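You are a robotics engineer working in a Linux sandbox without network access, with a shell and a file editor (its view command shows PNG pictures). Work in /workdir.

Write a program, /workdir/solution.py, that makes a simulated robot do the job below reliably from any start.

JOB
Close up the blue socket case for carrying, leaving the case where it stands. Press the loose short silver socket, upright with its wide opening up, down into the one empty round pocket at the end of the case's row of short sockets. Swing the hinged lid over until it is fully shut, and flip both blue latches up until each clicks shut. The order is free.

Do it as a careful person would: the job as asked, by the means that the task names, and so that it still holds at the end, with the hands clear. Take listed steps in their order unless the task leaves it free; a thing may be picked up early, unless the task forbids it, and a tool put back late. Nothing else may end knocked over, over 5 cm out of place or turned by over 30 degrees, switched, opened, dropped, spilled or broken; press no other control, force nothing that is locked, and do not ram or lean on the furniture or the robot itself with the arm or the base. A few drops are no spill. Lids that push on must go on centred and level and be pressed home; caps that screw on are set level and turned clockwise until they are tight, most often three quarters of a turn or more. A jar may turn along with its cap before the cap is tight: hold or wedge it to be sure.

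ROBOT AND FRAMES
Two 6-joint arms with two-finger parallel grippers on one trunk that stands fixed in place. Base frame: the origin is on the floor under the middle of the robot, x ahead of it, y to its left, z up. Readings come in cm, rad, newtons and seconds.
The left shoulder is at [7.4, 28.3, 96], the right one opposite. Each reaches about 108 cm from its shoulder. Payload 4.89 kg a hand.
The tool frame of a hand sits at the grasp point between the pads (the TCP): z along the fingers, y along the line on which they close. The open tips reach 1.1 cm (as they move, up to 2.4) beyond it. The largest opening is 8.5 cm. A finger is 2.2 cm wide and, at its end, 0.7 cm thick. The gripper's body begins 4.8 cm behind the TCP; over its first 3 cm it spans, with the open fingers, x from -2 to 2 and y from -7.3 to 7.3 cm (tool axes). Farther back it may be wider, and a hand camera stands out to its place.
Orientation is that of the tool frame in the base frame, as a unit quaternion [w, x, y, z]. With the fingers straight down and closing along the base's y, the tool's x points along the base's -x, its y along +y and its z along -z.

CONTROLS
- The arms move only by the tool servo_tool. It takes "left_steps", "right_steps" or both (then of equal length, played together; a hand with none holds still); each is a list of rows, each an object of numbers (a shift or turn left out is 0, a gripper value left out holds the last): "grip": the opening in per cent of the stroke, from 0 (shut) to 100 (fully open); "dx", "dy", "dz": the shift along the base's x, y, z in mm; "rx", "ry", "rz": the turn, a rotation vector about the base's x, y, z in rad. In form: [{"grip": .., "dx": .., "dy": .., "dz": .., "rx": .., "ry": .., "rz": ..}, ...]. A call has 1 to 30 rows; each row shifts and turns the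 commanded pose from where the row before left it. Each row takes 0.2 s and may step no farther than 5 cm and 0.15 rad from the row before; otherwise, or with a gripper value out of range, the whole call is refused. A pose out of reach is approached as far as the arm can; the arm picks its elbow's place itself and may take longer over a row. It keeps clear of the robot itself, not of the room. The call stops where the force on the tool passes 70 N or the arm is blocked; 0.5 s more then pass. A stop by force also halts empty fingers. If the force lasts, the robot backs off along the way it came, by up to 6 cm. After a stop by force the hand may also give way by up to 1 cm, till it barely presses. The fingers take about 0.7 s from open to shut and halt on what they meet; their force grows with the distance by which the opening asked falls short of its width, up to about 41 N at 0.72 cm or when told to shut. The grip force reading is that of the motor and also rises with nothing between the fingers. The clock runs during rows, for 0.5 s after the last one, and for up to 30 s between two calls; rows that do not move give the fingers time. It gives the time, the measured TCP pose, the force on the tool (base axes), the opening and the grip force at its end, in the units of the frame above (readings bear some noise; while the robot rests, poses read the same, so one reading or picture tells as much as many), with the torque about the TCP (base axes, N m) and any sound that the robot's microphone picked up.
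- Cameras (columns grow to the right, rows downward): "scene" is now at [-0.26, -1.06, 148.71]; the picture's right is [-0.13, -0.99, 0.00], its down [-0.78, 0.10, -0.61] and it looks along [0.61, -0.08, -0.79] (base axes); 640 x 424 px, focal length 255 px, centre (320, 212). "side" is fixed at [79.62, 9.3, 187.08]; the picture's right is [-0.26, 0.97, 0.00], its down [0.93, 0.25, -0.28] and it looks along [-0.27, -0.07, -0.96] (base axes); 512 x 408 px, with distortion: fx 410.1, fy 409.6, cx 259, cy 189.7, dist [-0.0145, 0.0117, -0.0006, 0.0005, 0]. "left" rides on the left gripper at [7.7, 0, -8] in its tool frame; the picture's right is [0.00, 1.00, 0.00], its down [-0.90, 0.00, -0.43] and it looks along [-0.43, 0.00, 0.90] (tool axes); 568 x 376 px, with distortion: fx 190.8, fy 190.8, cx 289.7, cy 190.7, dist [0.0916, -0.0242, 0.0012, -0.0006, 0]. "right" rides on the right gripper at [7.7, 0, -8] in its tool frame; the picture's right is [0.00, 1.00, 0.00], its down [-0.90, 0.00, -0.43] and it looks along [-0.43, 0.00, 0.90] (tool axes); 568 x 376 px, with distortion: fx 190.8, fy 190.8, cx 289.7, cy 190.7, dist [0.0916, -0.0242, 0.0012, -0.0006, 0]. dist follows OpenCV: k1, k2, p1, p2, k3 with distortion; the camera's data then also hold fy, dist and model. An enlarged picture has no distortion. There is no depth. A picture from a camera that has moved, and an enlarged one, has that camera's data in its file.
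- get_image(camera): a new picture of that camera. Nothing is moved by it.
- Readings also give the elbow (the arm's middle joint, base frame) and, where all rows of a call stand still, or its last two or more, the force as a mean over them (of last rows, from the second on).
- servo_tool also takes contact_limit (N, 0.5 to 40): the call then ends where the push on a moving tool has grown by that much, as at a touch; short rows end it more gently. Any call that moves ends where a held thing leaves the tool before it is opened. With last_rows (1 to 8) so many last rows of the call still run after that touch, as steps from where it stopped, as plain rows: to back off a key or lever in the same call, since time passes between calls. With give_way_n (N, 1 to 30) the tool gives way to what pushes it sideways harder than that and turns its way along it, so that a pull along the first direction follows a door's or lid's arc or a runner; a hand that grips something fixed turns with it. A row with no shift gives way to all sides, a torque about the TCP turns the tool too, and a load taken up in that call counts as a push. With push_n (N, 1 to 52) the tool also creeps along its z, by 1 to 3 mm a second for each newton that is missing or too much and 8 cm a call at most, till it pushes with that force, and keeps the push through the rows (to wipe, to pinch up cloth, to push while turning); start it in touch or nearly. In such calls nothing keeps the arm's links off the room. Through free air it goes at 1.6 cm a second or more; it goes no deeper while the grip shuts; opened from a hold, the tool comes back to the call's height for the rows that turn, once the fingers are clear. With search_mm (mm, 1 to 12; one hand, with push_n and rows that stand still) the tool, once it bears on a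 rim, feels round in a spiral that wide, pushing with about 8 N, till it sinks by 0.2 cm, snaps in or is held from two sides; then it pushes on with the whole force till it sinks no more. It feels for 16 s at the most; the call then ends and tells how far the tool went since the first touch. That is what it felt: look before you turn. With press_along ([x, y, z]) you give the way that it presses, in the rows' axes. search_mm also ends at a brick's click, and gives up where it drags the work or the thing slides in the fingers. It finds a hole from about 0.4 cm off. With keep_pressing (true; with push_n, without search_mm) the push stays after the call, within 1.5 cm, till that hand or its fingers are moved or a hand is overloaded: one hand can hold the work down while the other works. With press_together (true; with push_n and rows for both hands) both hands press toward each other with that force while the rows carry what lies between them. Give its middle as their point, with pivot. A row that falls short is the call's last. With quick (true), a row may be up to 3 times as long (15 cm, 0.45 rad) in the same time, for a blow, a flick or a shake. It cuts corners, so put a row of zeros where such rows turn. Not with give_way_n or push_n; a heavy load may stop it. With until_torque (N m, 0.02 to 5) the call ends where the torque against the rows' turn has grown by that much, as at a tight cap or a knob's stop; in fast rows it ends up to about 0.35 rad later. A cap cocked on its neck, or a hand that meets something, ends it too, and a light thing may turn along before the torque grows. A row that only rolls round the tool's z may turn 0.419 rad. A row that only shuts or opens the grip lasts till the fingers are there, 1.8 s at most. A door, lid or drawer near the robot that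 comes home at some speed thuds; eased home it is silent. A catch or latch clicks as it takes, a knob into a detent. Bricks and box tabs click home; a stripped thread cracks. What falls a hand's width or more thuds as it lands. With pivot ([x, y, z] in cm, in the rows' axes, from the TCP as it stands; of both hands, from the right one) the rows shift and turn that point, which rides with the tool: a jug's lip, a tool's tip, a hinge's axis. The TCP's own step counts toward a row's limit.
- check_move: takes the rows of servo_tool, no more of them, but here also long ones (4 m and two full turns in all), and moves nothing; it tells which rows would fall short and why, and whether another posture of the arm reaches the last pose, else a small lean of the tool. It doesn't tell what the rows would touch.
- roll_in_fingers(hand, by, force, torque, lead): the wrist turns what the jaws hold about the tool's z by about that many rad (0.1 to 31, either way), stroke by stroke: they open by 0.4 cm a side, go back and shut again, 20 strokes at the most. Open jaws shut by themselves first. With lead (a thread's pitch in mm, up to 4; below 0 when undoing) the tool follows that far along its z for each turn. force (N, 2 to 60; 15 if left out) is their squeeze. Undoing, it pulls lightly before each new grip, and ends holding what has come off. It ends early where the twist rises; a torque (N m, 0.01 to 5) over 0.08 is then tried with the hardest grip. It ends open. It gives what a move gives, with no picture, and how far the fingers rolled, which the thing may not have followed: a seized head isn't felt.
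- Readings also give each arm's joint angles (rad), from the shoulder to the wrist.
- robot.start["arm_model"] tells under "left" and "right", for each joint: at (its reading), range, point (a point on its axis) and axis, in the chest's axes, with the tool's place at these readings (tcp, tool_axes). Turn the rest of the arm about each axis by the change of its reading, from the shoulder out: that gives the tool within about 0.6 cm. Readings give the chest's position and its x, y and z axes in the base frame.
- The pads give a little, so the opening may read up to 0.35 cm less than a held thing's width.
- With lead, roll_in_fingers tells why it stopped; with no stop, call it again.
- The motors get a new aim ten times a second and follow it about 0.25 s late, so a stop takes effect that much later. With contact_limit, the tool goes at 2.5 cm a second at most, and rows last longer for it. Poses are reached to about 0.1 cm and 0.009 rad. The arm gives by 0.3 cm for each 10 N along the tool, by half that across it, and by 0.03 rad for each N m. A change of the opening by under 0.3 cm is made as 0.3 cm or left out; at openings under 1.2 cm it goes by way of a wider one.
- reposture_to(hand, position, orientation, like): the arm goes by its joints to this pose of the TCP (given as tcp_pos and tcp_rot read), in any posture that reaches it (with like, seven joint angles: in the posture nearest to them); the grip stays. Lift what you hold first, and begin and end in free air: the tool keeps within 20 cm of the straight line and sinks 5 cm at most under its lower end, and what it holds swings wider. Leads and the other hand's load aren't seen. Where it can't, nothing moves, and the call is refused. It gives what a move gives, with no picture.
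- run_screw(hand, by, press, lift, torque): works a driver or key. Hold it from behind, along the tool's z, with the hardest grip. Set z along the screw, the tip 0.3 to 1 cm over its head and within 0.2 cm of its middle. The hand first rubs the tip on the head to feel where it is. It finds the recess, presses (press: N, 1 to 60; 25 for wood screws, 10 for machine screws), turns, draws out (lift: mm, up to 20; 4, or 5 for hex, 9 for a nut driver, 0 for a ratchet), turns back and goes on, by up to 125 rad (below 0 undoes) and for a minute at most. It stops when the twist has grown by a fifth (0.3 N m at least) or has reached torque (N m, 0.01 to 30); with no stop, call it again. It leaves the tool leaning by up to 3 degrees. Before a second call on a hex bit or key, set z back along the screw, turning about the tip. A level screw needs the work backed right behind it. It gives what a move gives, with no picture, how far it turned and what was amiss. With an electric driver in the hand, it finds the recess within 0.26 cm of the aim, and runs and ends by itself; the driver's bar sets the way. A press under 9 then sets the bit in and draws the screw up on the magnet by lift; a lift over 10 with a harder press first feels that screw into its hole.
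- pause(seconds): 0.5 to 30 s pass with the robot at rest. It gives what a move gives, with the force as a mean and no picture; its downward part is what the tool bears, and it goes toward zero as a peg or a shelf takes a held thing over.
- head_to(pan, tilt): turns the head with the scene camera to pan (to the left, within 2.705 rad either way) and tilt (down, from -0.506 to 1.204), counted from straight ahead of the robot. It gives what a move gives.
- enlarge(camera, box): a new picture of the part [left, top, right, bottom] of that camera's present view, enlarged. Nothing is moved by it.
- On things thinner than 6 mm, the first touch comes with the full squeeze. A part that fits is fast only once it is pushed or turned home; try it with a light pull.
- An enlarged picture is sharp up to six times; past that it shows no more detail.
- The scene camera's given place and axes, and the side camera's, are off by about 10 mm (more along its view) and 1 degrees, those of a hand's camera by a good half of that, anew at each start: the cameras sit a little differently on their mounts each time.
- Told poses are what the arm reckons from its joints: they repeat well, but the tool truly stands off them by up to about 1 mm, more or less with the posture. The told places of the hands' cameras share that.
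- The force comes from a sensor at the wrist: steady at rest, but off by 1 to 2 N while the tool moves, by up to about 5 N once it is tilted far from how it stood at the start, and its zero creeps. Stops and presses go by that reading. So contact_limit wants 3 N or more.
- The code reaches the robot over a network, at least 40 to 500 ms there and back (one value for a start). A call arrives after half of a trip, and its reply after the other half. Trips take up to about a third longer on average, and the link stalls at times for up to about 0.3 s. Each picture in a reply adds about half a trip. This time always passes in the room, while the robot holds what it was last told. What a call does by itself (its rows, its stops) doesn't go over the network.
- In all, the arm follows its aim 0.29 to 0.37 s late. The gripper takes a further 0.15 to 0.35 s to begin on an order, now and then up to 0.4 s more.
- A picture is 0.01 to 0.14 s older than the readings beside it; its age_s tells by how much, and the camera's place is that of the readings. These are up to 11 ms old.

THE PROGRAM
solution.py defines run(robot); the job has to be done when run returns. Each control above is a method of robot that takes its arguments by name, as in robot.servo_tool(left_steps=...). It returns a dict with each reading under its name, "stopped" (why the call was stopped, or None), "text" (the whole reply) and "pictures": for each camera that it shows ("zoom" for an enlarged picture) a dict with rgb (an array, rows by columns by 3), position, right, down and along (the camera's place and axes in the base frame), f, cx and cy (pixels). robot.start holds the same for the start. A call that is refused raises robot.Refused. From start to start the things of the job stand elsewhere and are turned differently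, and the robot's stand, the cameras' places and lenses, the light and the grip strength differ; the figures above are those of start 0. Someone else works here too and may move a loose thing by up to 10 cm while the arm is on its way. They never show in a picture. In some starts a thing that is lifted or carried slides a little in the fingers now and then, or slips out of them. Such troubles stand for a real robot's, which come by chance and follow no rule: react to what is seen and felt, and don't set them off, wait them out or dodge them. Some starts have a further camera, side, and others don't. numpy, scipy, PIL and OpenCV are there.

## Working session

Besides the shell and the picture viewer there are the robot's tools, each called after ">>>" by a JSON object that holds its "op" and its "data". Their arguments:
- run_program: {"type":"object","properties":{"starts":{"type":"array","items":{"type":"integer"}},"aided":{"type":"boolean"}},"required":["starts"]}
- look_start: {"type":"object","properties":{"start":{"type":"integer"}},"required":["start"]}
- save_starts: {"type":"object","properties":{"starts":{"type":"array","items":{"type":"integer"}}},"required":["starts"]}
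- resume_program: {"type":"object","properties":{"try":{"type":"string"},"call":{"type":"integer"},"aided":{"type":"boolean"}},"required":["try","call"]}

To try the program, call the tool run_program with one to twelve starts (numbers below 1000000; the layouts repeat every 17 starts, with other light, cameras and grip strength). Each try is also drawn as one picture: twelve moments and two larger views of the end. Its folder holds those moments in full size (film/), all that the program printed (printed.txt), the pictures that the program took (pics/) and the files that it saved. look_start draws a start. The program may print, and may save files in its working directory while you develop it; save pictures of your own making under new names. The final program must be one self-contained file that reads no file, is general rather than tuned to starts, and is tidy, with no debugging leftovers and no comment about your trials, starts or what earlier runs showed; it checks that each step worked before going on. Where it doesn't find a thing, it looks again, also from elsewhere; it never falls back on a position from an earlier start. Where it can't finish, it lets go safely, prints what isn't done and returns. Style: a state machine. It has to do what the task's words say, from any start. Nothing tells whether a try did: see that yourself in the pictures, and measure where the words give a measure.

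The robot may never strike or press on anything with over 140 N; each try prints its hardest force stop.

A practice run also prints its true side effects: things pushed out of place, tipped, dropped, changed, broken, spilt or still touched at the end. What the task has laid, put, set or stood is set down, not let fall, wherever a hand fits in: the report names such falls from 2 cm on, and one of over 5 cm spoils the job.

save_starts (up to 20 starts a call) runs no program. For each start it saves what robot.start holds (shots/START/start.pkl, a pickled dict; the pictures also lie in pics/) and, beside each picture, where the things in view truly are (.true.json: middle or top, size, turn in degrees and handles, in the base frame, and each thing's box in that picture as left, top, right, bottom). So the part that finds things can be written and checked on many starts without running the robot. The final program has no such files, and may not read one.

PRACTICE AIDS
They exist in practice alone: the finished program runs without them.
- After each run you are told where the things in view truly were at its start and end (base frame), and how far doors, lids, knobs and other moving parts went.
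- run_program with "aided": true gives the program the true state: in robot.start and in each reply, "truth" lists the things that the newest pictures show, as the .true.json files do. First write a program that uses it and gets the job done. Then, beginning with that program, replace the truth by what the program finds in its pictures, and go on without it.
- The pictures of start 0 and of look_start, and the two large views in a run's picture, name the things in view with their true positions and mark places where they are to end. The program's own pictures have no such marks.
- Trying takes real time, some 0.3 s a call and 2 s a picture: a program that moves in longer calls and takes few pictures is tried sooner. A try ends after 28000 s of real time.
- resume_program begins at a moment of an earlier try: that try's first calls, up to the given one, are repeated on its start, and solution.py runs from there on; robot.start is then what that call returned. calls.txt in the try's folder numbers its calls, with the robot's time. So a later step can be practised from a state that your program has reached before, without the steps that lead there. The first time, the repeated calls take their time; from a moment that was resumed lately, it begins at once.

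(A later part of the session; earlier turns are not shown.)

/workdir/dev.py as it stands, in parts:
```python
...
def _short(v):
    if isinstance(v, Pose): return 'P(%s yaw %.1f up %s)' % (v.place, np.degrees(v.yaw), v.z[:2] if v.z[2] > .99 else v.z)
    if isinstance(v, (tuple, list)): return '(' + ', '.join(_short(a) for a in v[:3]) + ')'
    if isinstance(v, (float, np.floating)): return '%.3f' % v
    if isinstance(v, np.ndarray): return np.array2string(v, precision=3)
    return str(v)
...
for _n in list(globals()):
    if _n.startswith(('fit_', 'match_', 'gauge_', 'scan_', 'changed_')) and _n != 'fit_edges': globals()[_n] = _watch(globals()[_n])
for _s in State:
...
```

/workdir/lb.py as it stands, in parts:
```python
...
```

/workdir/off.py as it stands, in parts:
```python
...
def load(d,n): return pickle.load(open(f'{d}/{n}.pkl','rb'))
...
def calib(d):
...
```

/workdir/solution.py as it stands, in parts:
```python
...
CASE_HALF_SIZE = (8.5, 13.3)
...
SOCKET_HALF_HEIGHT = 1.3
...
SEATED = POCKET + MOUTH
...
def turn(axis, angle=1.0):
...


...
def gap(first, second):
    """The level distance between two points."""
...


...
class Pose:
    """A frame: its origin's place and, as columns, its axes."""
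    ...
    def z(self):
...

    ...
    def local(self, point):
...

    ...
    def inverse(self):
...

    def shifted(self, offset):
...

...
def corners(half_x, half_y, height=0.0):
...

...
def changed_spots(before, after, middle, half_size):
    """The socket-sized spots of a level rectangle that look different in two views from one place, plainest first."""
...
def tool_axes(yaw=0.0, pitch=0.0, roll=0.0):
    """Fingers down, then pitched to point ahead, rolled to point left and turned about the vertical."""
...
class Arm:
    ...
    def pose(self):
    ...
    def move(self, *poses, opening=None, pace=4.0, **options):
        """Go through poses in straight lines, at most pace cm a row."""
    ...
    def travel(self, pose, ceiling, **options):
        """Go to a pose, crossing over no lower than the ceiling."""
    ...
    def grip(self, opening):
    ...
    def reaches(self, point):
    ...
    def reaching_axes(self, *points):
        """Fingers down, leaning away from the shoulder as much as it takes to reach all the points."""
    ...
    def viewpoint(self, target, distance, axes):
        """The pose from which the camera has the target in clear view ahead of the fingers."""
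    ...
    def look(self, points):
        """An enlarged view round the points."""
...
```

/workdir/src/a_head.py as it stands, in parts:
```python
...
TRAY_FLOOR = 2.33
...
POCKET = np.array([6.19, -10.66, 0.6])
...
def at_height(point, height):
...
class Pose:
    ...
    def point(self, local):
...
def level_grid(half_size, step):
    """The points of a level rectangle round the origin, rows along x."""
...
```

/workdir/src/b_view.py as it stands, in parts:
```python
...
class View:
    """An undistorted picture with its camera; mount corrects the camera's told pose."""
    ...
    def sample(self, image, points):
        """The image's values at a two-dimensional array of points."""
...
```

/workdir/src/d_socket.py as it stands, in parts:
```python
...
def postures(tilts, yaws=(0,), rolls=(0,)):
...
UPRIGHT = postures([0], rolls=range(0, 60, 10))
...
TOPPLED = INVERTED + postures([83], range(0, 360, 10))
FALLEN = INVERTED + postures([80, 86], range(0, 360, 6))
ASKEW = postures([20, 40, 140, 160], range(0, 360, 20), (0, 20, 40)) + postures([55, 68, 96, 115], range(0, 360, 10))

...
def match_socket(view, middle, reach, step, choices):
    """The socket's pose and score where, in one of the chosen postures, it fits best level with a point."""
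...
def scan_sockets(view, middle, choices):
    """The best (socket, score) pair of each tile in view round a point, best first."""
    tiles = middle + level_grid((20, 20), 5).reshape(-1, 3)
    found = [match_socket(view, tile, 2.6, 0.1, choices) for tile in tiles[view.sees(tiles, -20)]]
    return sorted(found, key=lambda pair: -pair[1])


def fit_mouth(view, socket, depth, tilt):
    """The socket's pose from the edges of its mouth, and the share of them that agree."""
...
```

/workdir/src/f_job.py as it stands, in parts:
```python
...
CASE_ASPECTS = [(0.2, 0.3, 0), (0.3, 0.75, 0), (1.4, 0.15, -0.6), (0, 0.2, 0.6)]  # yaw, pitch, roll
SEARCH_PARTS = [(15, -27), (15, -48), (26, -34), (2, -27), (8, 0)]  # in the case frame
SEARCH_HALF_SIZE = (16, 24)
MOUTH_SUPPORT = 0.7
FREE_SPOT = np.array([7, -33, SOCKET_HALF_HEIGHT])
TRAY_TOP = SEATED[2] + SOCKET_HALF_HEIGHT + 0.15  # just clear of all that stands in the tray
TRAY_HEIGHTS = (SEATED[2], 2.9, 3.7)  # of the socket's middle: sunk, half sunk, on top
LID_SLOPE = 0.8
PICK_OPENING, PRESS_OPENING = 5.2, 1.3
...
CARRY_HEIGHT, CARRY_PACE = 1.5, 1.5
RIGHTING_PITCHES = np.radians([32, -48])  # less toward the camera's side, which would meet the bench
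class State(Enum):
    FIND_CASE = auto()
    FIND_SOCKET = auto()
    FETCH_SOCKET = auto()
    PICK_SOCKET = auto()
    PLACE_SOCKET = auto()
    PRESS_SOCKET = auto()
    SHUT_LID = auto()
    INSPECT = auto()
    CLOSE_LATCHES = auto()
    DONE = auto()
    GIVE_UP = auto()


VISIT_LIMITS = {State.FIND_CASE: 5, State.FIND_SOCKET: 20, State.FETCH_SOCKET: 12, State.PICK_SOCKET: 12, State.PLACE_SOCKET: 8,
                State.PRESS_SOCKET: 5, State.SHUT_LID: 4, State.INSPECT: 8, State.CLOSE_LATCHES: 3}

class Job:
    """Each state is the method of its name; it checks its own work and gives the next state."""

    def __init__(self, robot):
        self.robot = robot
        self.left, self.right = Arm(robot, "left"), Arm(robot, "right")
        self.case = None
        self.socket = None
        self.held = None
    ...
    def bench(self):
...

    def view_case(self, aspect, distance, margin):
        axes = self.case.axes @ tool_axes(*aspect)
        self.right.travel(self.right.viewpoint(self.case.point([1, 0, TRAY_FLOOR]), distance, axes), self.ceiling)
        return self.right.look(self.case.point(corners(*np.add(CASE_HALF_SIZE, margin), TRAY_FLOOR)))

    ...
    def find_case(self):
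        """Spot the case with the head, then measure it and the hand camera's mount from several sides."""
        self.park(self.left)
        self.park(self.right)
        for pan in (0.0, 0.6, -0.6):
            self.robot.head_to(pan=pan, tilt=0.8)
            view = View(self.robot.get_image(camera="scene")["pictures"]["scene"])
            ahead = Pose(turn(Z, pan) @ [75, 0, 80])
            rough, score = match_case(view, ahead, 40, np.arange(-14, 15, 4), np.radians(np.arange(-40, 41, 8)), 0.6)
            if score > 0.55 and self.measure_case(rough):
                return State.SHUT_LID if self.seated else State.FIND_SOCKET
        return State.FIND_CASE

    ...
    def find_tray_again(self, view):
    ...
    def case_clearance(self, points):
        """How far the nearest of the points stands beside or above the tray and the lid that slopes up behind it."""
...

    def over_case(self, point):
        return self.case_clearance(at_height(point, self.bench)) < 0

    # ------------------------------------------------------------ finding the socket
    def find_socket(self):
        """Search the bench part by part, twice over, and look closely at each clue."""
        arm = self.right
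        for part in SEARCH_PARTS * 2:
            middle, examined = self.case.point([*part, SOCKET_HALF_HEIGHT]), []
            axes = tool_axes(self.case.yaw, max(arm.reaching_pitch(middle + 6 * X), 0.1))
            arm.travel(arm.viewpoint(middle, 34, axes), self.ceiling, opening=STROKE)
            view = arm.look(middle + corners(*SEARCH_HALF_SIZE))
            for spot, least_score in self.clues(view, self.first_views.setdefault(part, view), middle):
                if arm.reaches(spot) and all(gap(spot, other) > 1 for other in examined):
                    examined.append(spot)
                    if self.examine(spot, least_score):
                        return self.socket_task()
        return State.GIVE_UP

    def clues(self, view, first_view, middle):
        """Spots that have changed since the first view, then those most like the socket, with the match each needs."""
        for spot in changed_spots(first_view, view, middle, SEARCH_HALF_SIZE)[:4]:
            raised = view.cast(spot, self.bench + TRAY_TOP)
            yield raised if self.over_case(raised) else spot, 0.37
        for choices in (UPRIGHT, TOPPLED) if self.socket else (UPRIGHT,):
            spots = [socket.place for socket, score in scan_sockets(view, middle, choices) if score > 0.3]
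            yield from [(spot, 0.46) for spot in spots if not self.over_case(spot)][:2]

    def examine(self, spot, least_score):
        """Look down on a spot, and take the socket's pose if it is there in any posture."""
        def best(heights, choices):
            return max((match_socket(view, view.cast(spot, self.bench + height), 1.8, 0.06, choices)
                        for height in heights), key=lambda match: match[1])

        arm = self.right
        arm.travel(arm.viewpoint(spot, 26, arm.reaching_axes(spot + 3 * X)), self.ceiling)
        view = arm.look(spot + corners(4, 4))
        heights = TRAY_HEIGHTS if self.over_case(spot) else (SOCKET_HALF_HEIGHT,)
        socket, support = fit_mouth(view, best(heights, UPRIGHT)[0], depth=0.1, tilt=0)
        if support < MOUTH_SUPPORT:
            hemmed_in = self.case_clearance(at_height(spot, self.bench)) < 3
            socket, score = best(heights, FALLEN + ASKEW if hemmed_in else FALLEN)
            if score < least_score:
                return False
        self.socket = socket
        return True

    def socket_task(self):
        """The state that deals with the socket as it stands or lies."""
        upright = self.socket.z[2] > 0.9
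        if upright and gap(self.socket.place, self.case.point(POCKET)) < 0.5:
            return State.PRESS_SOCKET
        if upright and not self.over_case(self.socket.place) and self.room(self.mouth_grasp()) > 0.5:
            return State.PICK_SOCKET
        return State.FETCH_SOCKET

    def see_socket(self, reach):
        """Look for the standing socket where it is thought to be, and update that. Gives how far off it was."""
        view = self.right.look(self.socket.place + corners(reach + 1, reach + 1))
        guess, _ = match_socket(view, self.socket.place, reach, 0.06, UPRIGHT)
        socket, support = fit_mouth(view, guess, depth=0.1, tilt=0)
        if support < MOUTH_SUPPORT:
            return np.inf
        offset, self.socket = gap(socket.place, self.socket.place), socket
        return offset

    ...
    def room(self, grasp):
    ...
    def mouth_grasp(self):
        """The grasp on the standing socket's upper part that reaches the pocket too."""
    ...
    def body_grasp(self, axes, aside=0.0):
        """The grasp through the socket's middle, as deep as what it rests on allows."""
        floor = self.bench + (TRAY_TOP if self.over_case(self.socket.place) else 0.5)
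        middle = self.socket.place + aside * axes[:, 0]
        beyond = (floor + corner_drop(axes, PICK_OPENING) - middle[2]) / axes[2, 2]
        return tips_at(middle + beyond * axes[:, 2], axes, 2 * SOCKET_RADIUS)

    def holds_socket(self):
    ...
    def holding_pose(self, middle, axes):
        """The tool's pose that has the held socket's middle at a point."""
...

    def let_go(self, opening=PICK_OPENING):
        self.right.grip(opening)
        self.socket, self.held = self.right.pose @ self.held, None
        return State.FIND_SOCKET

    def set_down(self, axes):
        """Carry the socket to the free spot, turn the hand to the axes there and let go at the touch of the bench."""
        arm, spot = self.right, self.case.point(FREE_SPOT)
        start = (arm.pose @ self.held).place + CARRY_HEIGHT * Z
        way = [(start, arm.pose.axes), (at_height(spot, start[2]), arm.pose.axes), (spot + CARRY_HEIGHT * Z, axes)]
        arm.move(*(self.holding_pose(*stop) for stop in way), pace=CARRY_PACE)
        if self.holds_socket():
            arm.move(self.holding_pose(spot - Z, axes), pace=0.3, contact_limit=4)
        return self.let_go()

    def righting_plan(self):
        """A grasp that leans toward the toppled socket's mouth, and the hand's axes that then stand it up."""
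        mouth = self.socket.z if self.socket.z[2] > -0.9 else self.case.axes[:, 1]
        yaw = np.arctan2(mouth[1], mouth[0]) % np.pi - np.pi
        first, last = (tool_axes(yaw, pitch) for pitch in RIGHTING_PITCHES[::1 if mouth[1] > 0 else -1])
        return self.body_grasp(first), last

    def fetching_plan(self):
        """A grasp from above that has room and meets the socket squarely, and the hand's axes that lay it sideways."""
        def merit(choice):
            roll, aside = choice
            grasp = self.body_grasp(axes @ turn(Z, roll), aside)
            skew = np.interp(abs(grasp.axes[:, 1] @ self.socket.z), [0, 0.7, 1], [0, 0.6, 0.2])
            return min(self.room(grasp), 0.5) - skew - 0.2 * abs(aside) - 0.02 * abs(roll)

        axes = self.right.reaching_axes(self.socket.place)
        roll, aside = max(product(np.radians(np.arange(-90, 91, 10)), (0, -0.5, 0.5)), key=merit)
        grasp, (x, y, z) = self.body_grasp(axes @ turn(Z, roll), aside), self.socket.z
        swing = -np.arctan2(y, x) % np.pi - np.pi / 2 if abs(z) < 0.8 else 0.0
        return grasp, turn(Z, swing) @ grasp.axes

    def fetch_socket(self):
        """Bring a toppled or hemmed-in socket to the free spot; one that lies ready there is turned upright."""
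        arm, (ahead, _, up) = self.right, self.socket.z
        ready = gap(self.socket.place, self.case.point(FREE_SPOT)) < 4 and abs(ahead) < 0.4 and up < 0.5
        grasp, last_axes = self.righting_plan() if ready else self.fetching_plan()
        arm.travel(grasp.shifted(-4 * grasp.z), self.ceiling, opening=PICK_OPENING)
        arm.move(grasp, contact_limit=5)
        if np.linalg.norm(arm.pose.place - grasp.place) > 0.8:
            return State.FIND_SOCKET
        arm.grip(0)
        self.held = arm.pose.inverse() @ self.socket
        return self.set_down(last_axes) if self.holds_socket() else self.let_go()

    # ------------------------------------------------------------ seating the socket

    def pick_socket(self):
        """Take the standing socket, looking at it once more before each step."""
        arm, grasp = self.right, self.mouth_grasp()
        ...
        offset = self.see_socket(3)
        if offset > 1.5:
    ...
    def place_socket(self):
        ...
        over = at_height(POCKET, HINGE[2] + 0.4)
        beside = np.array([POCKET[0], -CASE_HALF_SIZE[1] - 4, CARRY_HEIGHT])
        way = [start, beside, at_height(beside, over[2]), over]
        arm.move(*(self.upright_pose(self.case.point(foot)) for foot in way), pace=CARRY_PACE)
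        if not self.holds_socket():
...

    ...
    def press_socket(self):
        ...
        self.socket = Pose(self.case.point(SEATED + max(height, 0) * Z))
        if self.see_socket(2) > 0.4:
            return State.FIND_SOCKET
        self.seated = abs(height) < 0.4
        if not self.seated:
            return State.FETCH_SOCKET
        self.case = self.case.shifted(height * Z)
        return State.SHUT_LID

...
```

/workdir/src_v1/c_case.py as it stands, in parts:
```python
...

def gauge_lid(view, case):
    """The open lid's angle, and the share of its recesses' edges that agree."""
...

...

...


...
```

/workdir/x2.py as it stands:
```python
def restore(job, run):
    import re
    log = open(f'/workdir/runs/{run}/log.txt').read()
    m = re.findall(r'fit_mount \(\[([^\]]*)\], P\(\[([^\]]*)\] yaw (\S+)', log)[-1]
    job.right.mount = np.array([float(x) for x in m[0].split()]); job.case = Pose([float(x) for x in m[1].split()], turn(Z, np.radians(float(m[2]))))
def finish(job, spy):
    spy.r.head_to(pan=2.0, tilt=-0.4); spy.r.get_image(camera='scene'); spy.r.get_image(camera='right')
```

```bash
cd /workdir && grep -v "^   =\|PIC" runs/027_start5/log.txt | sed -n '/DROP/,/^56/p' | cut -c1-170 | head -32; python - <<'EOF'
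from off import *
from PIL import Image
ims=[]
for d,n in (('runs/027_start5',30),('runs/027_start5',38),('runs/027_start5',46),('runs/027_start4',30)):
    ims.append(cv2.resize(load(d,'p%03d'%n)['pic']['rgb'],None,fx=1,fy=1))
print(ims[0].shape)
Image.fromarray(np.vstack([np.hstack(ims[:2]),np.hstack(ims[2:])])).save('tmp/a.png')
EOF
```

```text
DROP (6.19, -12.8, 3.2, 0)
26 let_go r t49 [75.54, -4.53, 85.03] F [0.1, -0.3, 0.2] op 5.24 0.0 
## find_socket
27 find_socket r t52 [84.86, -18.7, 105.11] F [0.0, -0.2, 0.0] op 8.52 0.1 
29 examine r t55 [79.67, -2.61, 99.07] F [0.3, -0.1, -0.3] op 8.52 0.0 
## fetch_socket
31 fetch_socket r t65 [75.7, -2.0, 87.7] F [0.3, -0.6, -0.2] op 5.24 0.0 
32 fetch_socket r t68 [75.76, -2.0, 83.71] F [0.7, -0.3, 0.3] op 5.24 0.0 
33 fetch_socket r t70 [75.89, -2.15, 84.12] F [1.5, -5.2, 8.0] op 1.72 31.6 
34 let_go r t73 [75.91, -2.17, 84.16] F [0.2, -0.1, -0.5] op 5.2 0.0 
## find_socket
35 find_socket r t76 [84.75, -18.46, 104.65] F [-0.1, 0.0, -0.1] op 8.48 0.1 
37 examine r t79 [79.58, -2.81, 99.09] F [0.7, -0.9, -0.2] op 8.48 0.0 
## fetch_socket
39 fetch_socket r t89 [75.52, -2.24, 87.72] F [-0.1, -0.1, 0.1] op 5.2 0.1 
40 fetch_socket r t92 [75.6, -2.22, 83.71] F [-0.3, -0.4, -0.3] op 5.2 0.0 
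41 fetch_socket r t94 [75.6, -2.17, 84.09] F [-1.9, 0.2, 7.4] op 1.88 31.7 
42 let_go r t96 [75.62, -2.2, 84.08] F [0.5, -0.2, -0.5] op 5.28 0.1 
## find_socket
43 find_socket r t99 [84.85, -18.71, 104.69] F [-0.1, -0.3, -0.4] op 8.52 0.1 
45 examine r t102 [79.61, -2.86, 99.09] F [0.2, -0.5, -0.5] op 8.52 0.0 
## fetch_socket
47 fetch_socket r t115 [75.53, -2.1, 87.71] F [-0.1, -0.3, -0.1] op 5.24 0.2 
48 fetch_socket r t118 [75.54, -2.18, 83.7] F [0.6, 0.2, 0.1] op 5.24 0.0 
49 fetch_socket r t120 [75.57, -2.18, 83.75] F [2.1, -0.3, 0.8] op 2.64 31.5 
50 set_down r t125 [76.64, -24.77, 82.74] F [0.2, -0.1, -0.8] op 2.64 32.0 
51 set_down r t127 [76.63, -24.77, 82.35] F [0.2, 0.1, -0.1] op 2.64 31.2 stopped in row 4 (right hand): the force on the tool changed by as much as was asked; the 
52 let_go r t129 [76.63, -24.78, 82.36] F [0.5, -0.6, 0.0] op 5.28 0.1 
## find_socket
53 find_socket r t134 [84.93, -18.62, 105.19] F [0.3, -0.5, -0.2] op 8.52 0.1 
55 examine r t136 [76.49, -3.05, 99.09] F [0.2, 0.0, 0.1] op 8.52 0.0 
## fetch_socket
(377, 568, 3)
```

View /workdir/tmp/a.png

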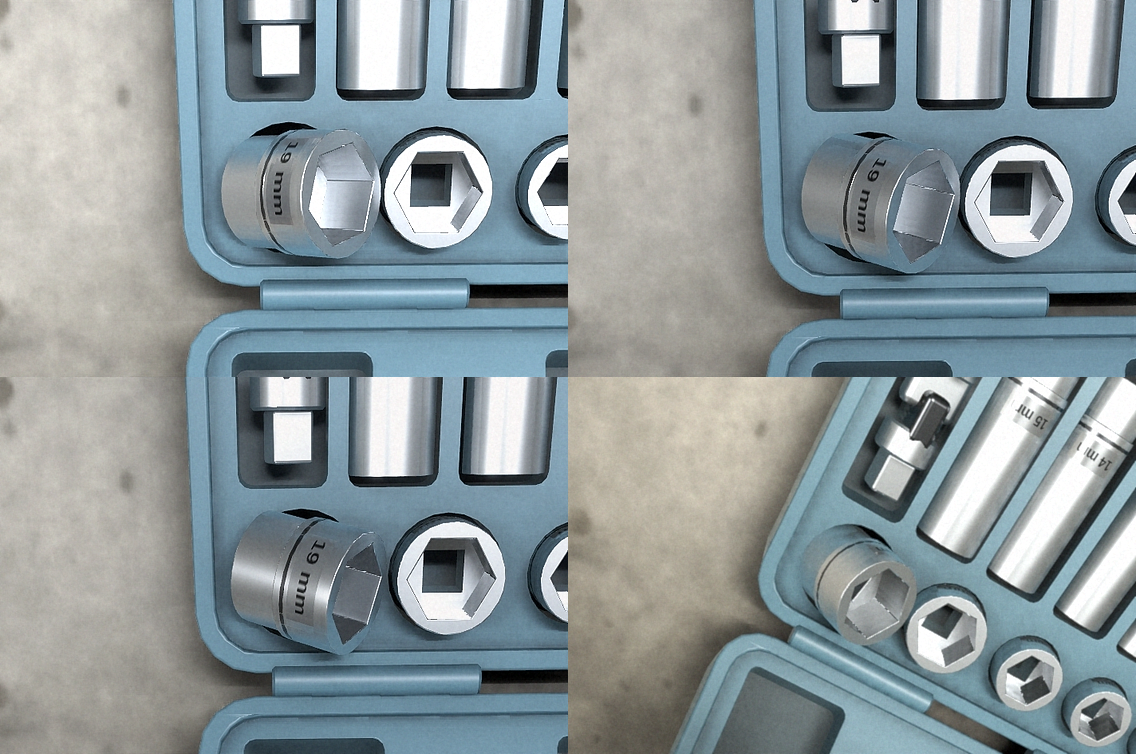

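```bash
cd /workdir && cat > t21.py <<'EOF'
from off import *
def stat(v,case,pic):
    rgb=np.asarray(pic['rgb'],np.float32)
    def hue(mid,h):
        P=case.point(mid+level_grid(h,0.05)); return v.sample(v.blue,P).mean()/v.sample(v.grey,P).mean(), v.sample(v.grey,P).mean()
    a=hue(at_height(POCKET,TRAY_FLOOR),(0.8,0.8)); b=hue(np.array([-6.2,0,TRAY_FLOOR]),(0.6,4)); c=hue(np.array([4.65,-9.2,TRAY_FLOOR]),(0.2,0.2))
    return 'in %.2f (g %3.0f) floor %.2f (g %3.0f) near %.2f ratio %.2f'%(a[0],a[1],b[0],b[1],c[0],a[0]/c[0])
for d in sorted(glob.glob('runs/019*')+glob.glob('runs/020*')):
    mount,case=calib(d); out=[]
    pic=load(d,'p014')['pic']; out.append(stat(View(pic,mount),case,pic))
    m=re.search(r'press_socket\n(?:.*\n)*?(\d+) \w+ PIC',open(d+'/log.txt').read())
    if m: pic=load(d,'p%03d'%int(m.group(1)))['pic']; out.append(stat(View(pic,mount),case,pic))
    print(d[5:],' | '.join(out))
for d,n in (('runs/027_start5',30),('runs/027_start5',38),('runs/027_start5',46),('runs/027_start4',30),('runs/027_start5',56),('runs/027_start5',64)):
    mount,case=calib(d); pic=load(d,'p%03d'%n)['pic']; print(d,n,stat(View(pic,mount),case,pic))
EOF
python t21.py
```

```text
019_start1 in 0.38 (g  72) floor 0.13 (g 210) near 0.31 ratio 1.20 | in 0.26 (g 138) floor 0.30 (g  52) near 0.49 ratio 0.52
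019_start2 in 0.19 (g  68) floor 0.10 (g 195) near 0.08 ratio 2.41 | in 0.25 (g 154) floor 0.23 (g 182) near 0.50 ratio 0.50
019_start3 in 0.18 (g  81) floor 0.09 (g 233) near 0.08 ratio 2.26 | in 0.23 (g 153) floor 0.20 (g 180) near 0.48 ratio 0.48
019_start4 in 0.37 (g  75) floor 0.11 (g 233) near 0.10 ratio 3.65 | in 0.24 (g 154) floor 0.38 (g 131) near 0.46 ratio 0.52
020_start0 in 0.18 (g  67) floor 0.16 (g 177) near 0.15 ratio 1.16 | in 0.30 (g 144) floor 0.28 (g 176) near 0.57 ratio 0.52
020_start10 in 0.05 (g 127) floor 0.09 (g 216) near 0.07 ratio 0.74 | in 0.22 (g 149) floor 0.18 (g 159) near 0.47 ratio 0.46
020_start11 in 0.25 (g  73) floor 0.13 (g 224) near 0.11 ratio 2.18
020_start12 in 0.03 (g  93) floor 0.07 (g 170) near 0.04 ratio 0.69 | in 0.20 (g 128) floor 0.17 (g 128) near 0.47 ratio 0.43
020_start13 in 0.21 (g  85) floor 0.20 (g 255) near 0.04 ratio 4.81
020_start14 in 0.18 (g  68) floor 0.09 (g 213) near 0.03 ratio 6.18 | in 0.20 (g 153) floor 0.14 (g 211) near 0.43 ratio 0.46
020_start15 in 0.14 (g  73) floor 0.12 (g 188) near 0.09 ratio 1.43 | in 0.24 (g 169) floor 0.21 (g 188) near 0.50 ratio 0.49
020_start5 in 0.14 (g 134) floor 0.17 (g 227) near 0.15 ratio 0.93 | in 0.30 (g 147) floor 0.24 (g 207) near 0.55 ratio 0.55
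020_start6 in -0.02 (g 127) floor -0.02 (g 208) near 0.01 ratio -2.60 | in 0.17 (g 136) floor 0.11 (g 205) near 0.42 ratio 0.40
020_start7 in 0.06 (g 103) floor 0.08 (g 230) near 0.05 ratio 1.09 | in 0.22 (g 161) floor 0.23 (g 184) near 0.44 ratio 0.49
020_start8 in 0.31 (g  58) floor 0.11 (g 222) near 0.04 ratio 7.81 | in 0.23 (g 155) floor 0.18 (g 143) near 0.47 ratio 0.50
020_start9 in -0.08 (g 107) floor -0.05 (g 215) near -0.06 ratio 1.27 | in 0.10 (g 151) floor 0.05 (g 162) near 0.35 ratio 0.29
runs/027_start5 30 in 0.26 (g 151) floor 0.54 (g  63) near 0.48 ratio 0.54
runs/027_start5 38 in 0.28 (g 115) floor 0.47 (g 165) near 0.49 ratio 0.57
runs/027_start5 46 in 0.26 (g 126) floor 0.44 (g 165) near 0.48 ratio 0.54
runs/027_start4 30 in 0.21 (g 152) floor 0.20 (g 111) near 0.45 ratio 0.46
runs/027_start5 56 in 0.38 (g  85) floor 0.22 (g  32) near 0.53 ratio 0.72
runs/027_start5 64 in 0.38 (g  88) floor 0.33 (g  48) near 0.53 ratio 0.72
```

```bash
cd /workdir && cat > t21.py <<'EOF'
from off import *
from PIL import Image
ims=[]
def stat(v,case,pic):
    def hue(mid,h):
        P=case.point(mid+level_grid(h,0.05)); return v.sample(v.blue,P).mean()/v.sample(v.grey,P).mean(), v.sample(v.grey,P).mean()
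    a=hue(at_height(POCKET,TRAY_FLOOR),(0.8,0.8)); c=hue(np.array([4.65,-9.2,TRAY_FLOOR]),(0.2,0.2))
    P=case.point(at_height(POCKET,TRAY_FLOOR)+level_grid((2.5,2.5),0.05)); ims.append(v.sample(np.ascontiguousarray(pic['rgb']),P))
    return 'in %.2f (g %3.0f) near %.2f (g %3.0f) ratio %.2f %.2f'%(a[0],a[1],c[0],c[1],a[0]/c[0],a[1]/c[1])
for d in sorted(glob.glob('runs/019*')+glob.glob('runs/020*')):
    mount,case=calib(d); out=[]
    ns=[int(n) for n in re.findall(r'(\d+) view_case PIC',open(d+'/log.txt').read())]
    for n in (ns[0],ns[4] if len(ns)>4 else ns[2]):
        pic=load(d,'p%03d'%n)['pic']; out.append(stat(View(pic,mount),case,pic))
    print(d[5:],' | '.join(out))
for d,n in (('runs/027_start5',30),('runs/027_start5',38),('runs/027_start5',46),('runs/027_start4',30),('runs/027_start5',56),('runs/027_start5',64),('runs/027_start5',64),('runs/027_start5',64)):
    mount,case=calib(d); pic=load(d,'p%03d'%n)['pic']; print(d,n,stat(View(pic,mount),case,pic))
Image.fromarray(np.vstack([np.hstack(ims[k:k+10]) for k in range(0,40,10)])).save('tmp/a.png')
EOF
python t21.py
```

```text
019_start1 in 0.49 (g  48) near 0.50 (g 114) ratio 0.98 0.42 | in 0.25 (g 121) near 0.49 (g 130) ratio 0.50 0.93
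019_start2 in 0.45 (g  52) near 0.50 (g 102) ratio 0.90 0.51 | in 0.23 (g 110) near 0.49 (g 121) ratio 0.48 0.91
019_start3 in 0.43 (g  44) near 0.48 (g  99) ratio 0.89 0.44 | in 0.22 (g 129) near 0.48 (g 140) ratio 0.47 0.92
019_start4 in 0.43 (g  68) near 0.50 (g 129) ratio 0.86 0.53 | in 0.22 (g 141) near 0.46 (g 159) ratio 0.49 0.89
020_start0 in 0.52 (g  46) near 0.55 (g  87) ratio 0.95 0.53 | in 0.29 (g  99) near 0.57 (g 105) ratio 0.52 0.94
020_start10 in 0.42 (g  38) near 0.45 (g 114) ratio 0.94 0.33 | in 0.20 (g 123) near 0.45 (g 129) ratio 0.44 0.96
020_start11 in 0.53 (g  59) near 0.54 (g 120) ratio 0.97 0.49 | in 0.56 (g  74) near 0.54 (g 168) ratio 1.05 0.44
020_start12 in 0.44 (g  35) near 0.46 (g  76) ratio 0.96 0.46 | in 0.19 (g  89) near 0.45 (g 101) ratio 0.43 0.88
020_start13 in 0.41 (g  71) near 0.46 (g 133) ratio 0.89 0.54 | in 0.47 (g  93) near 0.46 (g 207) ratio 1.02 0.45
020_start14 in 0.42 (g  50) near 0.45 (g 109) ratio 0.93 0.46 | in 0.18 (g 124) near 0.43 (g 136) ratio 0.43 0.91
020_start15 in 0.50 (g  67) near 0.51 (g 131) ratio 0.97 0.51 | in 0.25 (g 122) near 0.49 (g 139) ratio 0.51 0.88
020_start5 in 0.53 (g  63) near 0.56 (g 135) ratio 0.94 0.46 | in 0.29 (g 125) near 0.54 (g 140) ratio 0.54 0.89
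020_start6 in 0.38 (g  40) near 0.41 (g 103) ratio 0.94 0.39 | in 0.15 (g 108) near 0.41 (g 118) ratio 0.37 0.91
020_start7 in 0.41 (g  58) near 0.47 (g 109) ratio 0.86 0.53 | in 0.19 (g 121) near 0.44 (g 135) ratio 0.44 0.90
020_start8 in 0.47 (g  34) near 0.46 (g  91) ratio 1.01 0.38 | in 0.21 (g 114) near 0.45 (g 136) ratio 0.46 0.84
020_start9 in 0.28 (g  58) near 0.35 (g 110) ratio 0.79 0.53 | in 0.07 (g 103) near 0.33 (g 113) ratio 0.21 0.91
runs/027_start5 30 in 0.26 (g 151) near 0.48 (g 164) ratio 0.54 0.92
runs/027_start5 38 in 0.28 (g 115) near 0.49 (g 142) ratio 0.57 0.81
runs/027_start5 46 in 0.26 (g 126) near 0.48 (g 143) ratio 0.54 0.88
runs/027_start4 30 in 0.21 (g 152) near 0.45 (g 151) ratio 0.46 1.00
runs/027_start5 56 in 0.38 (g  85) near 0.53 (g 144) ratio 0.72 0.59
runs/027_start5 64 in 0.38 (g  88) near 0.53 (g 149) ratio 0.72 0.59
runs/027_start5 64 in 0.38 (g  88) near 0.53 (g 149) ratio 0.72 0.59
runs/027_start5 64 in 0.38 (g  88) near 0.53 (g 149) ratio 0.72 0.59
```

View /workdir/tmp/a.png

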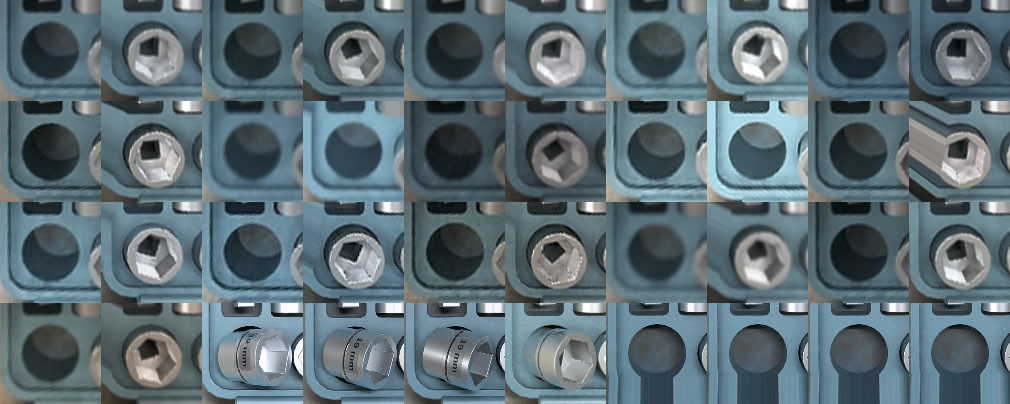

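```bash
cd /workdir && python - <<'EOF'
p='src/c_case.py'; s=open(p).read()
s=s.replace('''def gauge_lid(view, case):''','''def gauge_pocket(view, case):
    """How silvery the pocket is beside the tray's floor: about 0.5 when empty, over 1 with the socket in it."""
    def silver(offset, half_size):
        points = case.point(at_height(POCKET, TRAY_FLOOR) + offset + level_grid((half_size,) * 2, 0.05))
        return view.sample(view.grey - view.blue, points).mean()

    return silver(0, 0.8) / silver([-1.55, 1.45, 0], 0.2)


def gauge_lid(view, case):''')
open(p,'w').write(s)

p='src/f_job.py'; s=open(p).read()
s=s.replace(", (2, -27), (8, 0)]",", (2, -27)]")
s=s.replace("TRAY_HEIGHTS = (SEATED[2], 2.9, 3.7)  # of the socket's middle: sunk, half sunk, on top\n","")
s=s.replace('''FREE_SPOT = np.array([7, -33, SOCKET_HALF_HEIGHT])
''','''FREE_SPOT = np.array([7, -33, SOCKET_HALF_HEIGHT])
BESIDE_POCKET = np.array([POCKET[0], -CASE_HALF_SIZE[1] - 4, 0])
''')
s=s.replace('''    FETCH_SOCKET = auto()
    PICK''','''    CHECK_POCKET = auto()
    FREE_SOCKET = auto()
    FETCH_SOCKET = auto()
    RIGHT_SOCKET = auto()
    PICK''')
a=s.index("VISIT_LIMITS ="); b=s.index("class Job:")
s=s[:a]+'''VISIT_LIMITS = {State.FIND_CASE: 5, State.FIND_SOCKET: 30, State.CHECK_POCKET: 12, State.FREE_SOCKET: 6,
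                State.FETCH_SOCKET: 10, State.RIGHT_SOCKET: 10, State.PICK_SOCKET: 15, State.PLACE_SOCKET: 10,
                State.PRESS_SOCKET: 5, State.SHUT_LID: 4, State.INSPECT: 8, State.CLOSE_LATCHES: 3}


'''+s[b:]
a=s.index("    def clues(self"); b=s.index("    def see_socket(self")
s=s[:a]+'''    def clues(self, view, first_view, middle):
        """Spots that have changed since the first view, then those most like the socket, with the match each needs."""
        def on_bench(spots):
            return [spot for spot in spots if self.right.reaches(spot) and self.case_gap(spot) > 0]

        for spot in on_bench(changed_spots(first_view, view, middle, SEARCH_HALF_SIZE))[:4]:
            yield spot, 0.37
        for choices in (UPRIGHT, TOPPLED) if self.socket else (UPRIGHT,):
            for spot in on_bench(scan_sockets(view, middle, choices))[:2]:
                yield spot, 0.46

    def examine(self, spot, least_score):
        """Look down on a spot, and take the socket's pose if it is there in any posture."""
        arm = self.right
        arm.travel(arm.viewpoint(spot, 26, arm.reaching_axes(spot + 3 * X)), self.ceiling)
        view = arm.look(spot + corners(4, 4))
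        socket, support = fit_mouth(view, match_socket(view, spot, 1.8, 0.06, UPRIGHT)[0], depth=0.1, tilt=0)
        if support < MOUTH_SUPPORT:
            socket, score = match_socket(view, spot, 1.8, 0.06, FALLEN + LEANING if self.case_gap(spot) < 3 else FALLEN)
            if score < least_score:
                return False
        self.socket = socket
        return True

    def socket_task(self):
        """The state that deals with the socket as it stands or lies on the bench."""
        ahead, _, up = self.socket.z
        if up > 0.99:
            return State.PICK_SOCKET if self.room(self.mouth_grasp()) > 2.5 else State.FETCH_SOCKET
        ready = gap(self.socket.place, self.case.point(FREE_SPOT)) < 4 and abs(ahead) < 0.4
        return State.RIGHT_SOCKET if ready else State.FETCH_SOCKET

    def check_pocket(self):
        """See whether the pocket is empty, or whether the socket stands or is cocked in it."""
        view = self.view_case((0.1, 0.3), 27, margin=3)
        if not self.find_tray_again(view):
            return State.FIND_CASE
        if gauge_pocket(view, self.case) < 0.9:
            return State.FIND_SOCKET
        self.socket = Pose(self.case.point(SEATED))
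        return State.PRESS_SOCKET if self.see_socket(1) < 0.8 else State.FREE_SOCKET

'''+s[b:]
s=s.replace("if arm.reaches(spot) and all(gap(spot, other) > 1 for other in examined):","if all(gap(spot, other) > 1 for other in examined):")
s=s.replace('''    def over_case(self, point):
        return self.case_clearance(at_height(point, self.bench)) < 0
''','''    def case_gap(self, point):
        """The level distance of a point from the open case; below 0 over it."""
        return self.case_clearance(at_height(point, self.bench))
''')
s=s.replace("TRAY_TOP if self.over_case(self.socket.place) else 0.5","TRAY_TOP if self.case_gap(self.socket.place) < 0 else 0.5")
a=s.index("    def let_go(self"); b=s.index("    # ------------------------------------------------------------ seating")
s=s[:a]+'''    def let_go(self, opening=PICK_OPENING):
        self.right.grip(opening)
        self.socket, self.held = self.right.pose @ self.held, None
        return State.CHECK_POCKET if gap(self.socket.place, self.case.point(POCKET)) < 6 else State.FIND_SOCKET

    def set_down(self, axes):
        """Carry the socket to the free spot, turn the hand to the axes there and let go at the touch of the bench."""
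        arm, start = self.right, self.case.local((self.right.pose @ self.held).place)
        over_spot, way = FREE_SPOT + CARRY_HEIGHT * Z, [start + CARRY_HEIGHT * Z]
        if self.case_gap(self.case.point(start)) < 0:
            way = [at_height(point, TRAY_TOP + 2) for point in (start, BESIDE_POCKET)]
        poses = [self.holding_pose(self.case.point(point), arm.pose.axes) for point in way + [over_spot]]
        arm.move(*poses, self.holding_pose(self.case.point(over_spot), axes), pace=CARRY_PACE)
        if self.holds_socket():
            arm.move(self.holding_pose(self.case.point(FREE_SPOT - Z), axes), pace=0.3, contact_limit=4)
        return self.let_go()

    def relocate(self, grasp, last_axes):
        """Take the socket with a grasp and set it down on the free spot."""
        arm = self.right
        arm.travel(grasp.shifted(-4 * grasp.z), self.ceiling, opening=PICK_OPENING)
        arm.move(grasp, contact_limit=5)
        self.held = grasp.inverse() @ self.socket
        if np.linalg.norm(arm.pose.place - grasp.place) < 0.8:
            arm.grip(0)
        return self.set_down(last_axes) if self.holds_socket() else self.let_go()

    def free_socket(self):
        """Take a cocked socket out of the pocket, pinching it across the row."""
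        self.socket = Pose(self.case.point(SEATED + Z))
        axes = self.case.axes @ tool_axes(np.pi / 2)
        return self.relocate(self.body_grasp(axes), axes)

    def fetch_socket(self):
        """Take a toppled or hemmed-in socket squarely and with room to spare, and lay it sideways on the free spot."""
        def merit(choice):
            roll, aside = choice
            grasp = self.body_grasp(axes @ turn(Z, roll), aside)
            skew = np.interp(abs(grasp.axes[:, 1] @ self.socket.z), [0, 0.7, 1], [0, 0.6, 0.2])
            return min(self.room(grasp), 0.5) - skew - 0.2 * abs(aside) - 0.02 * abs(roll)

        axes = self.right.reaching_axes(self.socket.place)
        roll, aside = max(product(np.radians(np.arange(-90, 91, 10)), (0, -0.5, 0.5)), key=merit)
        grasp, (x, y, z) = self.body_grasp(axes @ turn(Z, roll), aside), self.socket.z
        swing = -np.arctan2(y, x) % np.pi - np.pi / 2 if abs(z) < 0.8 else 0.0
        return self.relocate(grasp, turn(Z, swing) @ grasp.axes)

    def right_socket(self):
        """Take the toppled socket with the hand leaning toward its mouth, then lean the other way to stand it up."""
        mouth = self.socket.z if self.socket.z[2] > -0.9 else self.case.axes[:, 1]
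        yaw = np.arctan2(mouth[1], mouth[0]) % np.pi - np.pi
        first, last = (tool_axes(yaw, pitch) for pitch in RIGHTING_PITCHES[::1 if mouth[1] > 0 else -1])
        return self.relocate(self.body_grasp(first), last)

'''+s[b:]
s=s.replace('''        beside = np.array([POCKET[0], -CASE_HALF_SIZE[1] - 4, CARRY_HEIGHT])
        way = [start, beside, at_height(beside, over[2]), over]
''','''        way = [start, at_height(BESIDE_POCKET, start[2]), at_height(BESIDE_POCKET, over[2]), over]
''')
s=s.replace('''        if self.see_socket(2) > 0.4:
            return State.FIND_SOCKET
        self.seated = abs(height) < 0.4
        if not self.seated:
            return State.FETCH_SOCKET
''','''        if self.see_socket(2) > 0.4:
            return State.CHECK_POCKET
        self.seated = abs(height) < 0.4
        if not self.seated:
            return State.FREE_SOCKET
''')
s=s.replace("return State.SHUT_LID if self.seated else State.FIND_SOCKET","return State.SHUT_LID if self.seated else State.CHECK_POCKET if self.socket else State.FIND_SOCKET")
open(p,'w').write(s)

p='src/d_socket.py'; s=open(p).read()
s=s.replace('''ASKEW = postures([20, 40, 140, 160], range(0, 360, 20), (0, 20, 40)) + postures([55, 68, 96, 115], range(0, 360, 10))''',
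'''LEANING = postures([20, 35, 145, 160], range(0, 360, 20), (0, 20, 40)) + postures([50, 65, 100, 125], range(0, 360, 10))''')
s=s.replace('''    """The best (socket, score) pair of each tile in view round a point, best first."""''','''    """The spots in view round a point that are like the socket, likeliest first."""''')
s=s.replace('''    return sorted(found, key=lambda pair: -pair[1])''','''    return [socket.place for socket, score in sorted(found, key=lambda pair: -pair[1]) if score > 0.3]''')
open(p,'w').write(s)
EOF
sed -i 's/^SCEN = .*/SCEN = [(6.19, -12.8, 3.2, 0), (6.19, -12.0, 3.2, 0), (6.19, -11.3, 3.2, 0), (6.19, -13.1, 3.2, 0), (6.19, -10.7, 3.2, 0), (6.19, -12.4, 3.2, 0)]/' x4.py
cat src/*.py dev.py x2.py x4.py > solution.py; python -c "import solution"; grep -n "over_case\|ASKEW" src/*.py
```

```text
(no output)
```

>>> {"op": "run_program", "data": {"starts": [6], "aided": true}}

```text
start 6: the program ran to its end; ended at 205 s after 67 calls; force stops 0; side effects: none; picture: runs/028_start6/film.png
truly, at the start (base frame, cm): 19 mm socket middle [75.0, -16.8, 79.3], turned -142.0 degrees; 19 mm socket pocket top [75.6, -2.6, 78.6], turned -47.0 degrees; socket case lid middle [86.3, 8.2, 84.0], turned to 147.7 degrees (shut 0.0, open 181.0); left case latch middle [58.4, 17.0, 79.4], turned to 80.8 degrees (shut 0.0, open 85.0); right case latch middle [58.5, -1.0, 79.4], turned to 80.8 degrees (shut 0.0, open 85.0)
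truly, at the end (base frame, cm): 19 mm socket middle [75.6, -3.6, 81.7], turned -141.0 degrees; 19 mm socket pocket top [75.6, -2.6, 78.6], turned -47.0 degrees; socket case lid middle [86.3, 8.2, 84.0], turned to 147.7 degrees (shut 0.0, open 181.0); left case latch middle [58.4, 17.0, 79.4], turned to 80.8 degrees (shut 0.0, open 85.0); right case latch middle [58.5, -1.0, 79.4], turned to 80.8 degrees (shut 0.0, open 85.0)
truly, parts that move: socket case lid turns from 0 (shut) to 181 (open) degrees: 147.7 at the start, 147.7 to 147.7 on the way, 147.7 at the end; left case latch turns from 0 (shut) to 85 (open) degrees: 80.8 at the start, 80.8 to 80.8 on the way, 80.8 at the end; right case latch turns from 0 (shut) to 85 (open) degrees: 80.8 at the start, 80.8 to 80.8 on the way, 80.8 at the end; fourth gear turns from 0 (shut) to 360 (open) degrees: 0.5 at the start, 0.5 to 0.5 on the way, 0.5 at the end; synchro sleeve slides from -5 (shut) to 5 (open) mm: 0.1 at the start, 0.1 to 0.1 on the way, 0.1 at the end; third gear turns from 0 (shut) to 360 (open) degrees: 0.3 at the start, 0.3 to 0.3 on the way, 0.3 at the end
Not done: seating the socket, shutting the lid, closing the right latch, closing the left latch.
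```

```bash
cd /workdir && python lb.py runs/028_start6 | head -24; python - <<'EOF'
from off import *
from PIL import Image
d='runs/028_start6'; ns=[int(n) for n in re.findall(r'(\d+) view_case PIC',open(d+'/log.txt').read())]
Image.fromarray(load(d,'p%03d'%ns[-1])['pic']['rgb']).save('tmp/a.png')
EOF
```

```text
===== runs/028_start6
DROP (6.19, -12.8, 3.2, 0)
## check_pocket
28 view_case PIC [([75.6, -3.6, 81.7], 16)
 = match_case (P([69.27 8.15 78.06] yaw 0.5), 0.741)
 = fit_tray (P([69.24 8.13 78.06] yaw 0.5), 0.973)
 = gauge_pocket 0.325
## find_socket
 = changed_spots ([75.632 -1.779 79.365], [ 75.182 -16.929 79.365])
32 examine PIC [([75.6, -3.6, 81.7], 16)
 = m (P([ 75.9 -17.23 79.36] yaw 0.0), 0.063)
 = f (P([ 75.91 -17.12 79.48] yaw -0.8), 0.595)
 = m (P([ 73.74 -18.25 79.36] yaw 174.0 up [-0.98 0.1 0.17]), 0.094)
 = scan_sockets ([75.682 1.171 79.365], [75.682 -2.429 79.365], [91.782 0.971 79.365])
 = scan_sockets ([75.682 1.371 79.365], [78.882 -1.329 79.365], [78.882 -1.429 79.365])
34 examine PIC [([75.6, -3.6, 81.7], 16)
 = m (P([96.2 -2.23 79.36] yaw 20.0), 0.126)
 = f (P([96.28 -2.33 79.41] yaw 14.0), 0.500)
 = m (P([96.08 -2.11 79.36] yaw 176.0 up [ 0.54 0.2 -0.82]), 0.245)
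 = changed_spots ()
 = scan_sockets ()
 = scan_sockets ([107.071 -19.129 79.365])
 = changed_spots ()
 = scan_sockets ()
```

View /workdir/tmp/a.png

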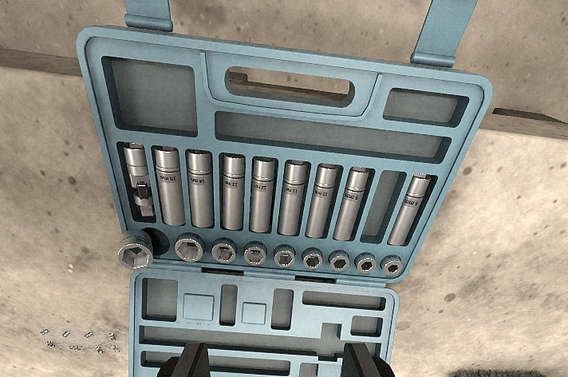

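```bash
cd /workdir && python - <<'EOF'
p='src/c_case.py'; s=open(p).read()
a=s.index("def gauge_pocket"); b=s.index("def gauge_lid")
s=s[:a]+'''def silver_stretch(view, case):
    """The points, 0.05 cm apart from the case's wall across the pocket, that are greyer than they are blue."""
    def colours(points):
        return np.array([view.sample(image, points).mean(axis=0) for image in (view.grey, view.blue)])

    pocket = case @ Pose(at_height(POCKET, TRAY_FLOOR))
    strip = pocket.point(level_grid((0.6, 1.75), 0.05) - 0.55 * Y)
    floor = pocket.point(level_grid((0.2, 0.2), 0.05) + [-1.55, 1.45, 0])
    grey, blue = colours(strip) / colours(floor).mean(axis=1, keepdims=True)
    return strip.mean(axis=0)[grey - blue > 0.25]


'''+s[b:]
open(p,'w').write(s)
p='src/f_job.py'; s=open(p).read()
a=s.index("    def check_pocket"); b=s.index("    def see_socket")
s=s[:a]+'''    def check_pocket(self):
        """See whether the pocket is empty, or whether the socket stands in it, is cocked in it or perches beside it."""
        view = self.view_case((0, 0.2), 27, margin=3, aim=POCKET)
        if not self.find_tray_again(view):
            return State.FIND_CASE
        silver = silver_stretch(view, self.case)
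        if len(silver) < 12:
            return State.FIND_SOCKET
        self.socket = Pose(self.case.point(SEATED))
        if self.see_socket(1) < 0.6:
            return State.PRESS_SOCKET
        self.socket = Pose(silver.mean(axis=0) + 0.8 * Z)
        return State.FREE_SOCKET

'''+s[b:]
s=s.replace('''    def view_case(self, aspect, distance, margin):
        axes = self.case.axes @ tool_axes(*aspect)
        self.right.travel(self.right.viewpoint(self.case.point([1, 0, TRAY_FLOOR]), distance, axes), self.ceiling)
''','''    def view_case(self, aspect, distance, margin, aim=(1, 0, TRAY_FLOOR)):
        axes = self.case.axes @ tool_axes(*aspect)
        self.right.travel(self.right.viewpoint(self.case.point(aim), distance, axes), self.ceiling)
''')
s=s.replace('''        """Take a cocked socket out of the pocket, pinching it across the row."""
        self.socket = Pose(self.case.point(SEATED + Z))
''','''        """Take a socket that is not home off the pocket, pinching it across the row."""
''')
s=s.replace("FREE_SPOT - Z), axes)","FREE_SPOT - 1.5 * Z), axes)")
open(p,'w').write(s)
s=open('dev.py').read()
s=s.replace("'scan_', 'changed_'","'scan_', 'changed_', 'silver_'").replace("    if isinstance(v, np.ndarray): return","    if isinstance(v, np.ndarray) and v.ndim == 2: return '%d pts %s' % (len(v), v.mean(axis=0) if len(v) else '')\n    if isinstance(v, np.ndarray): return")
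open('dev.py','w').write(s)
EOF
cat src/*.py dev.py x2.py x4.py > solution.py; python -c "import solution"
```

```text
(no output)
```

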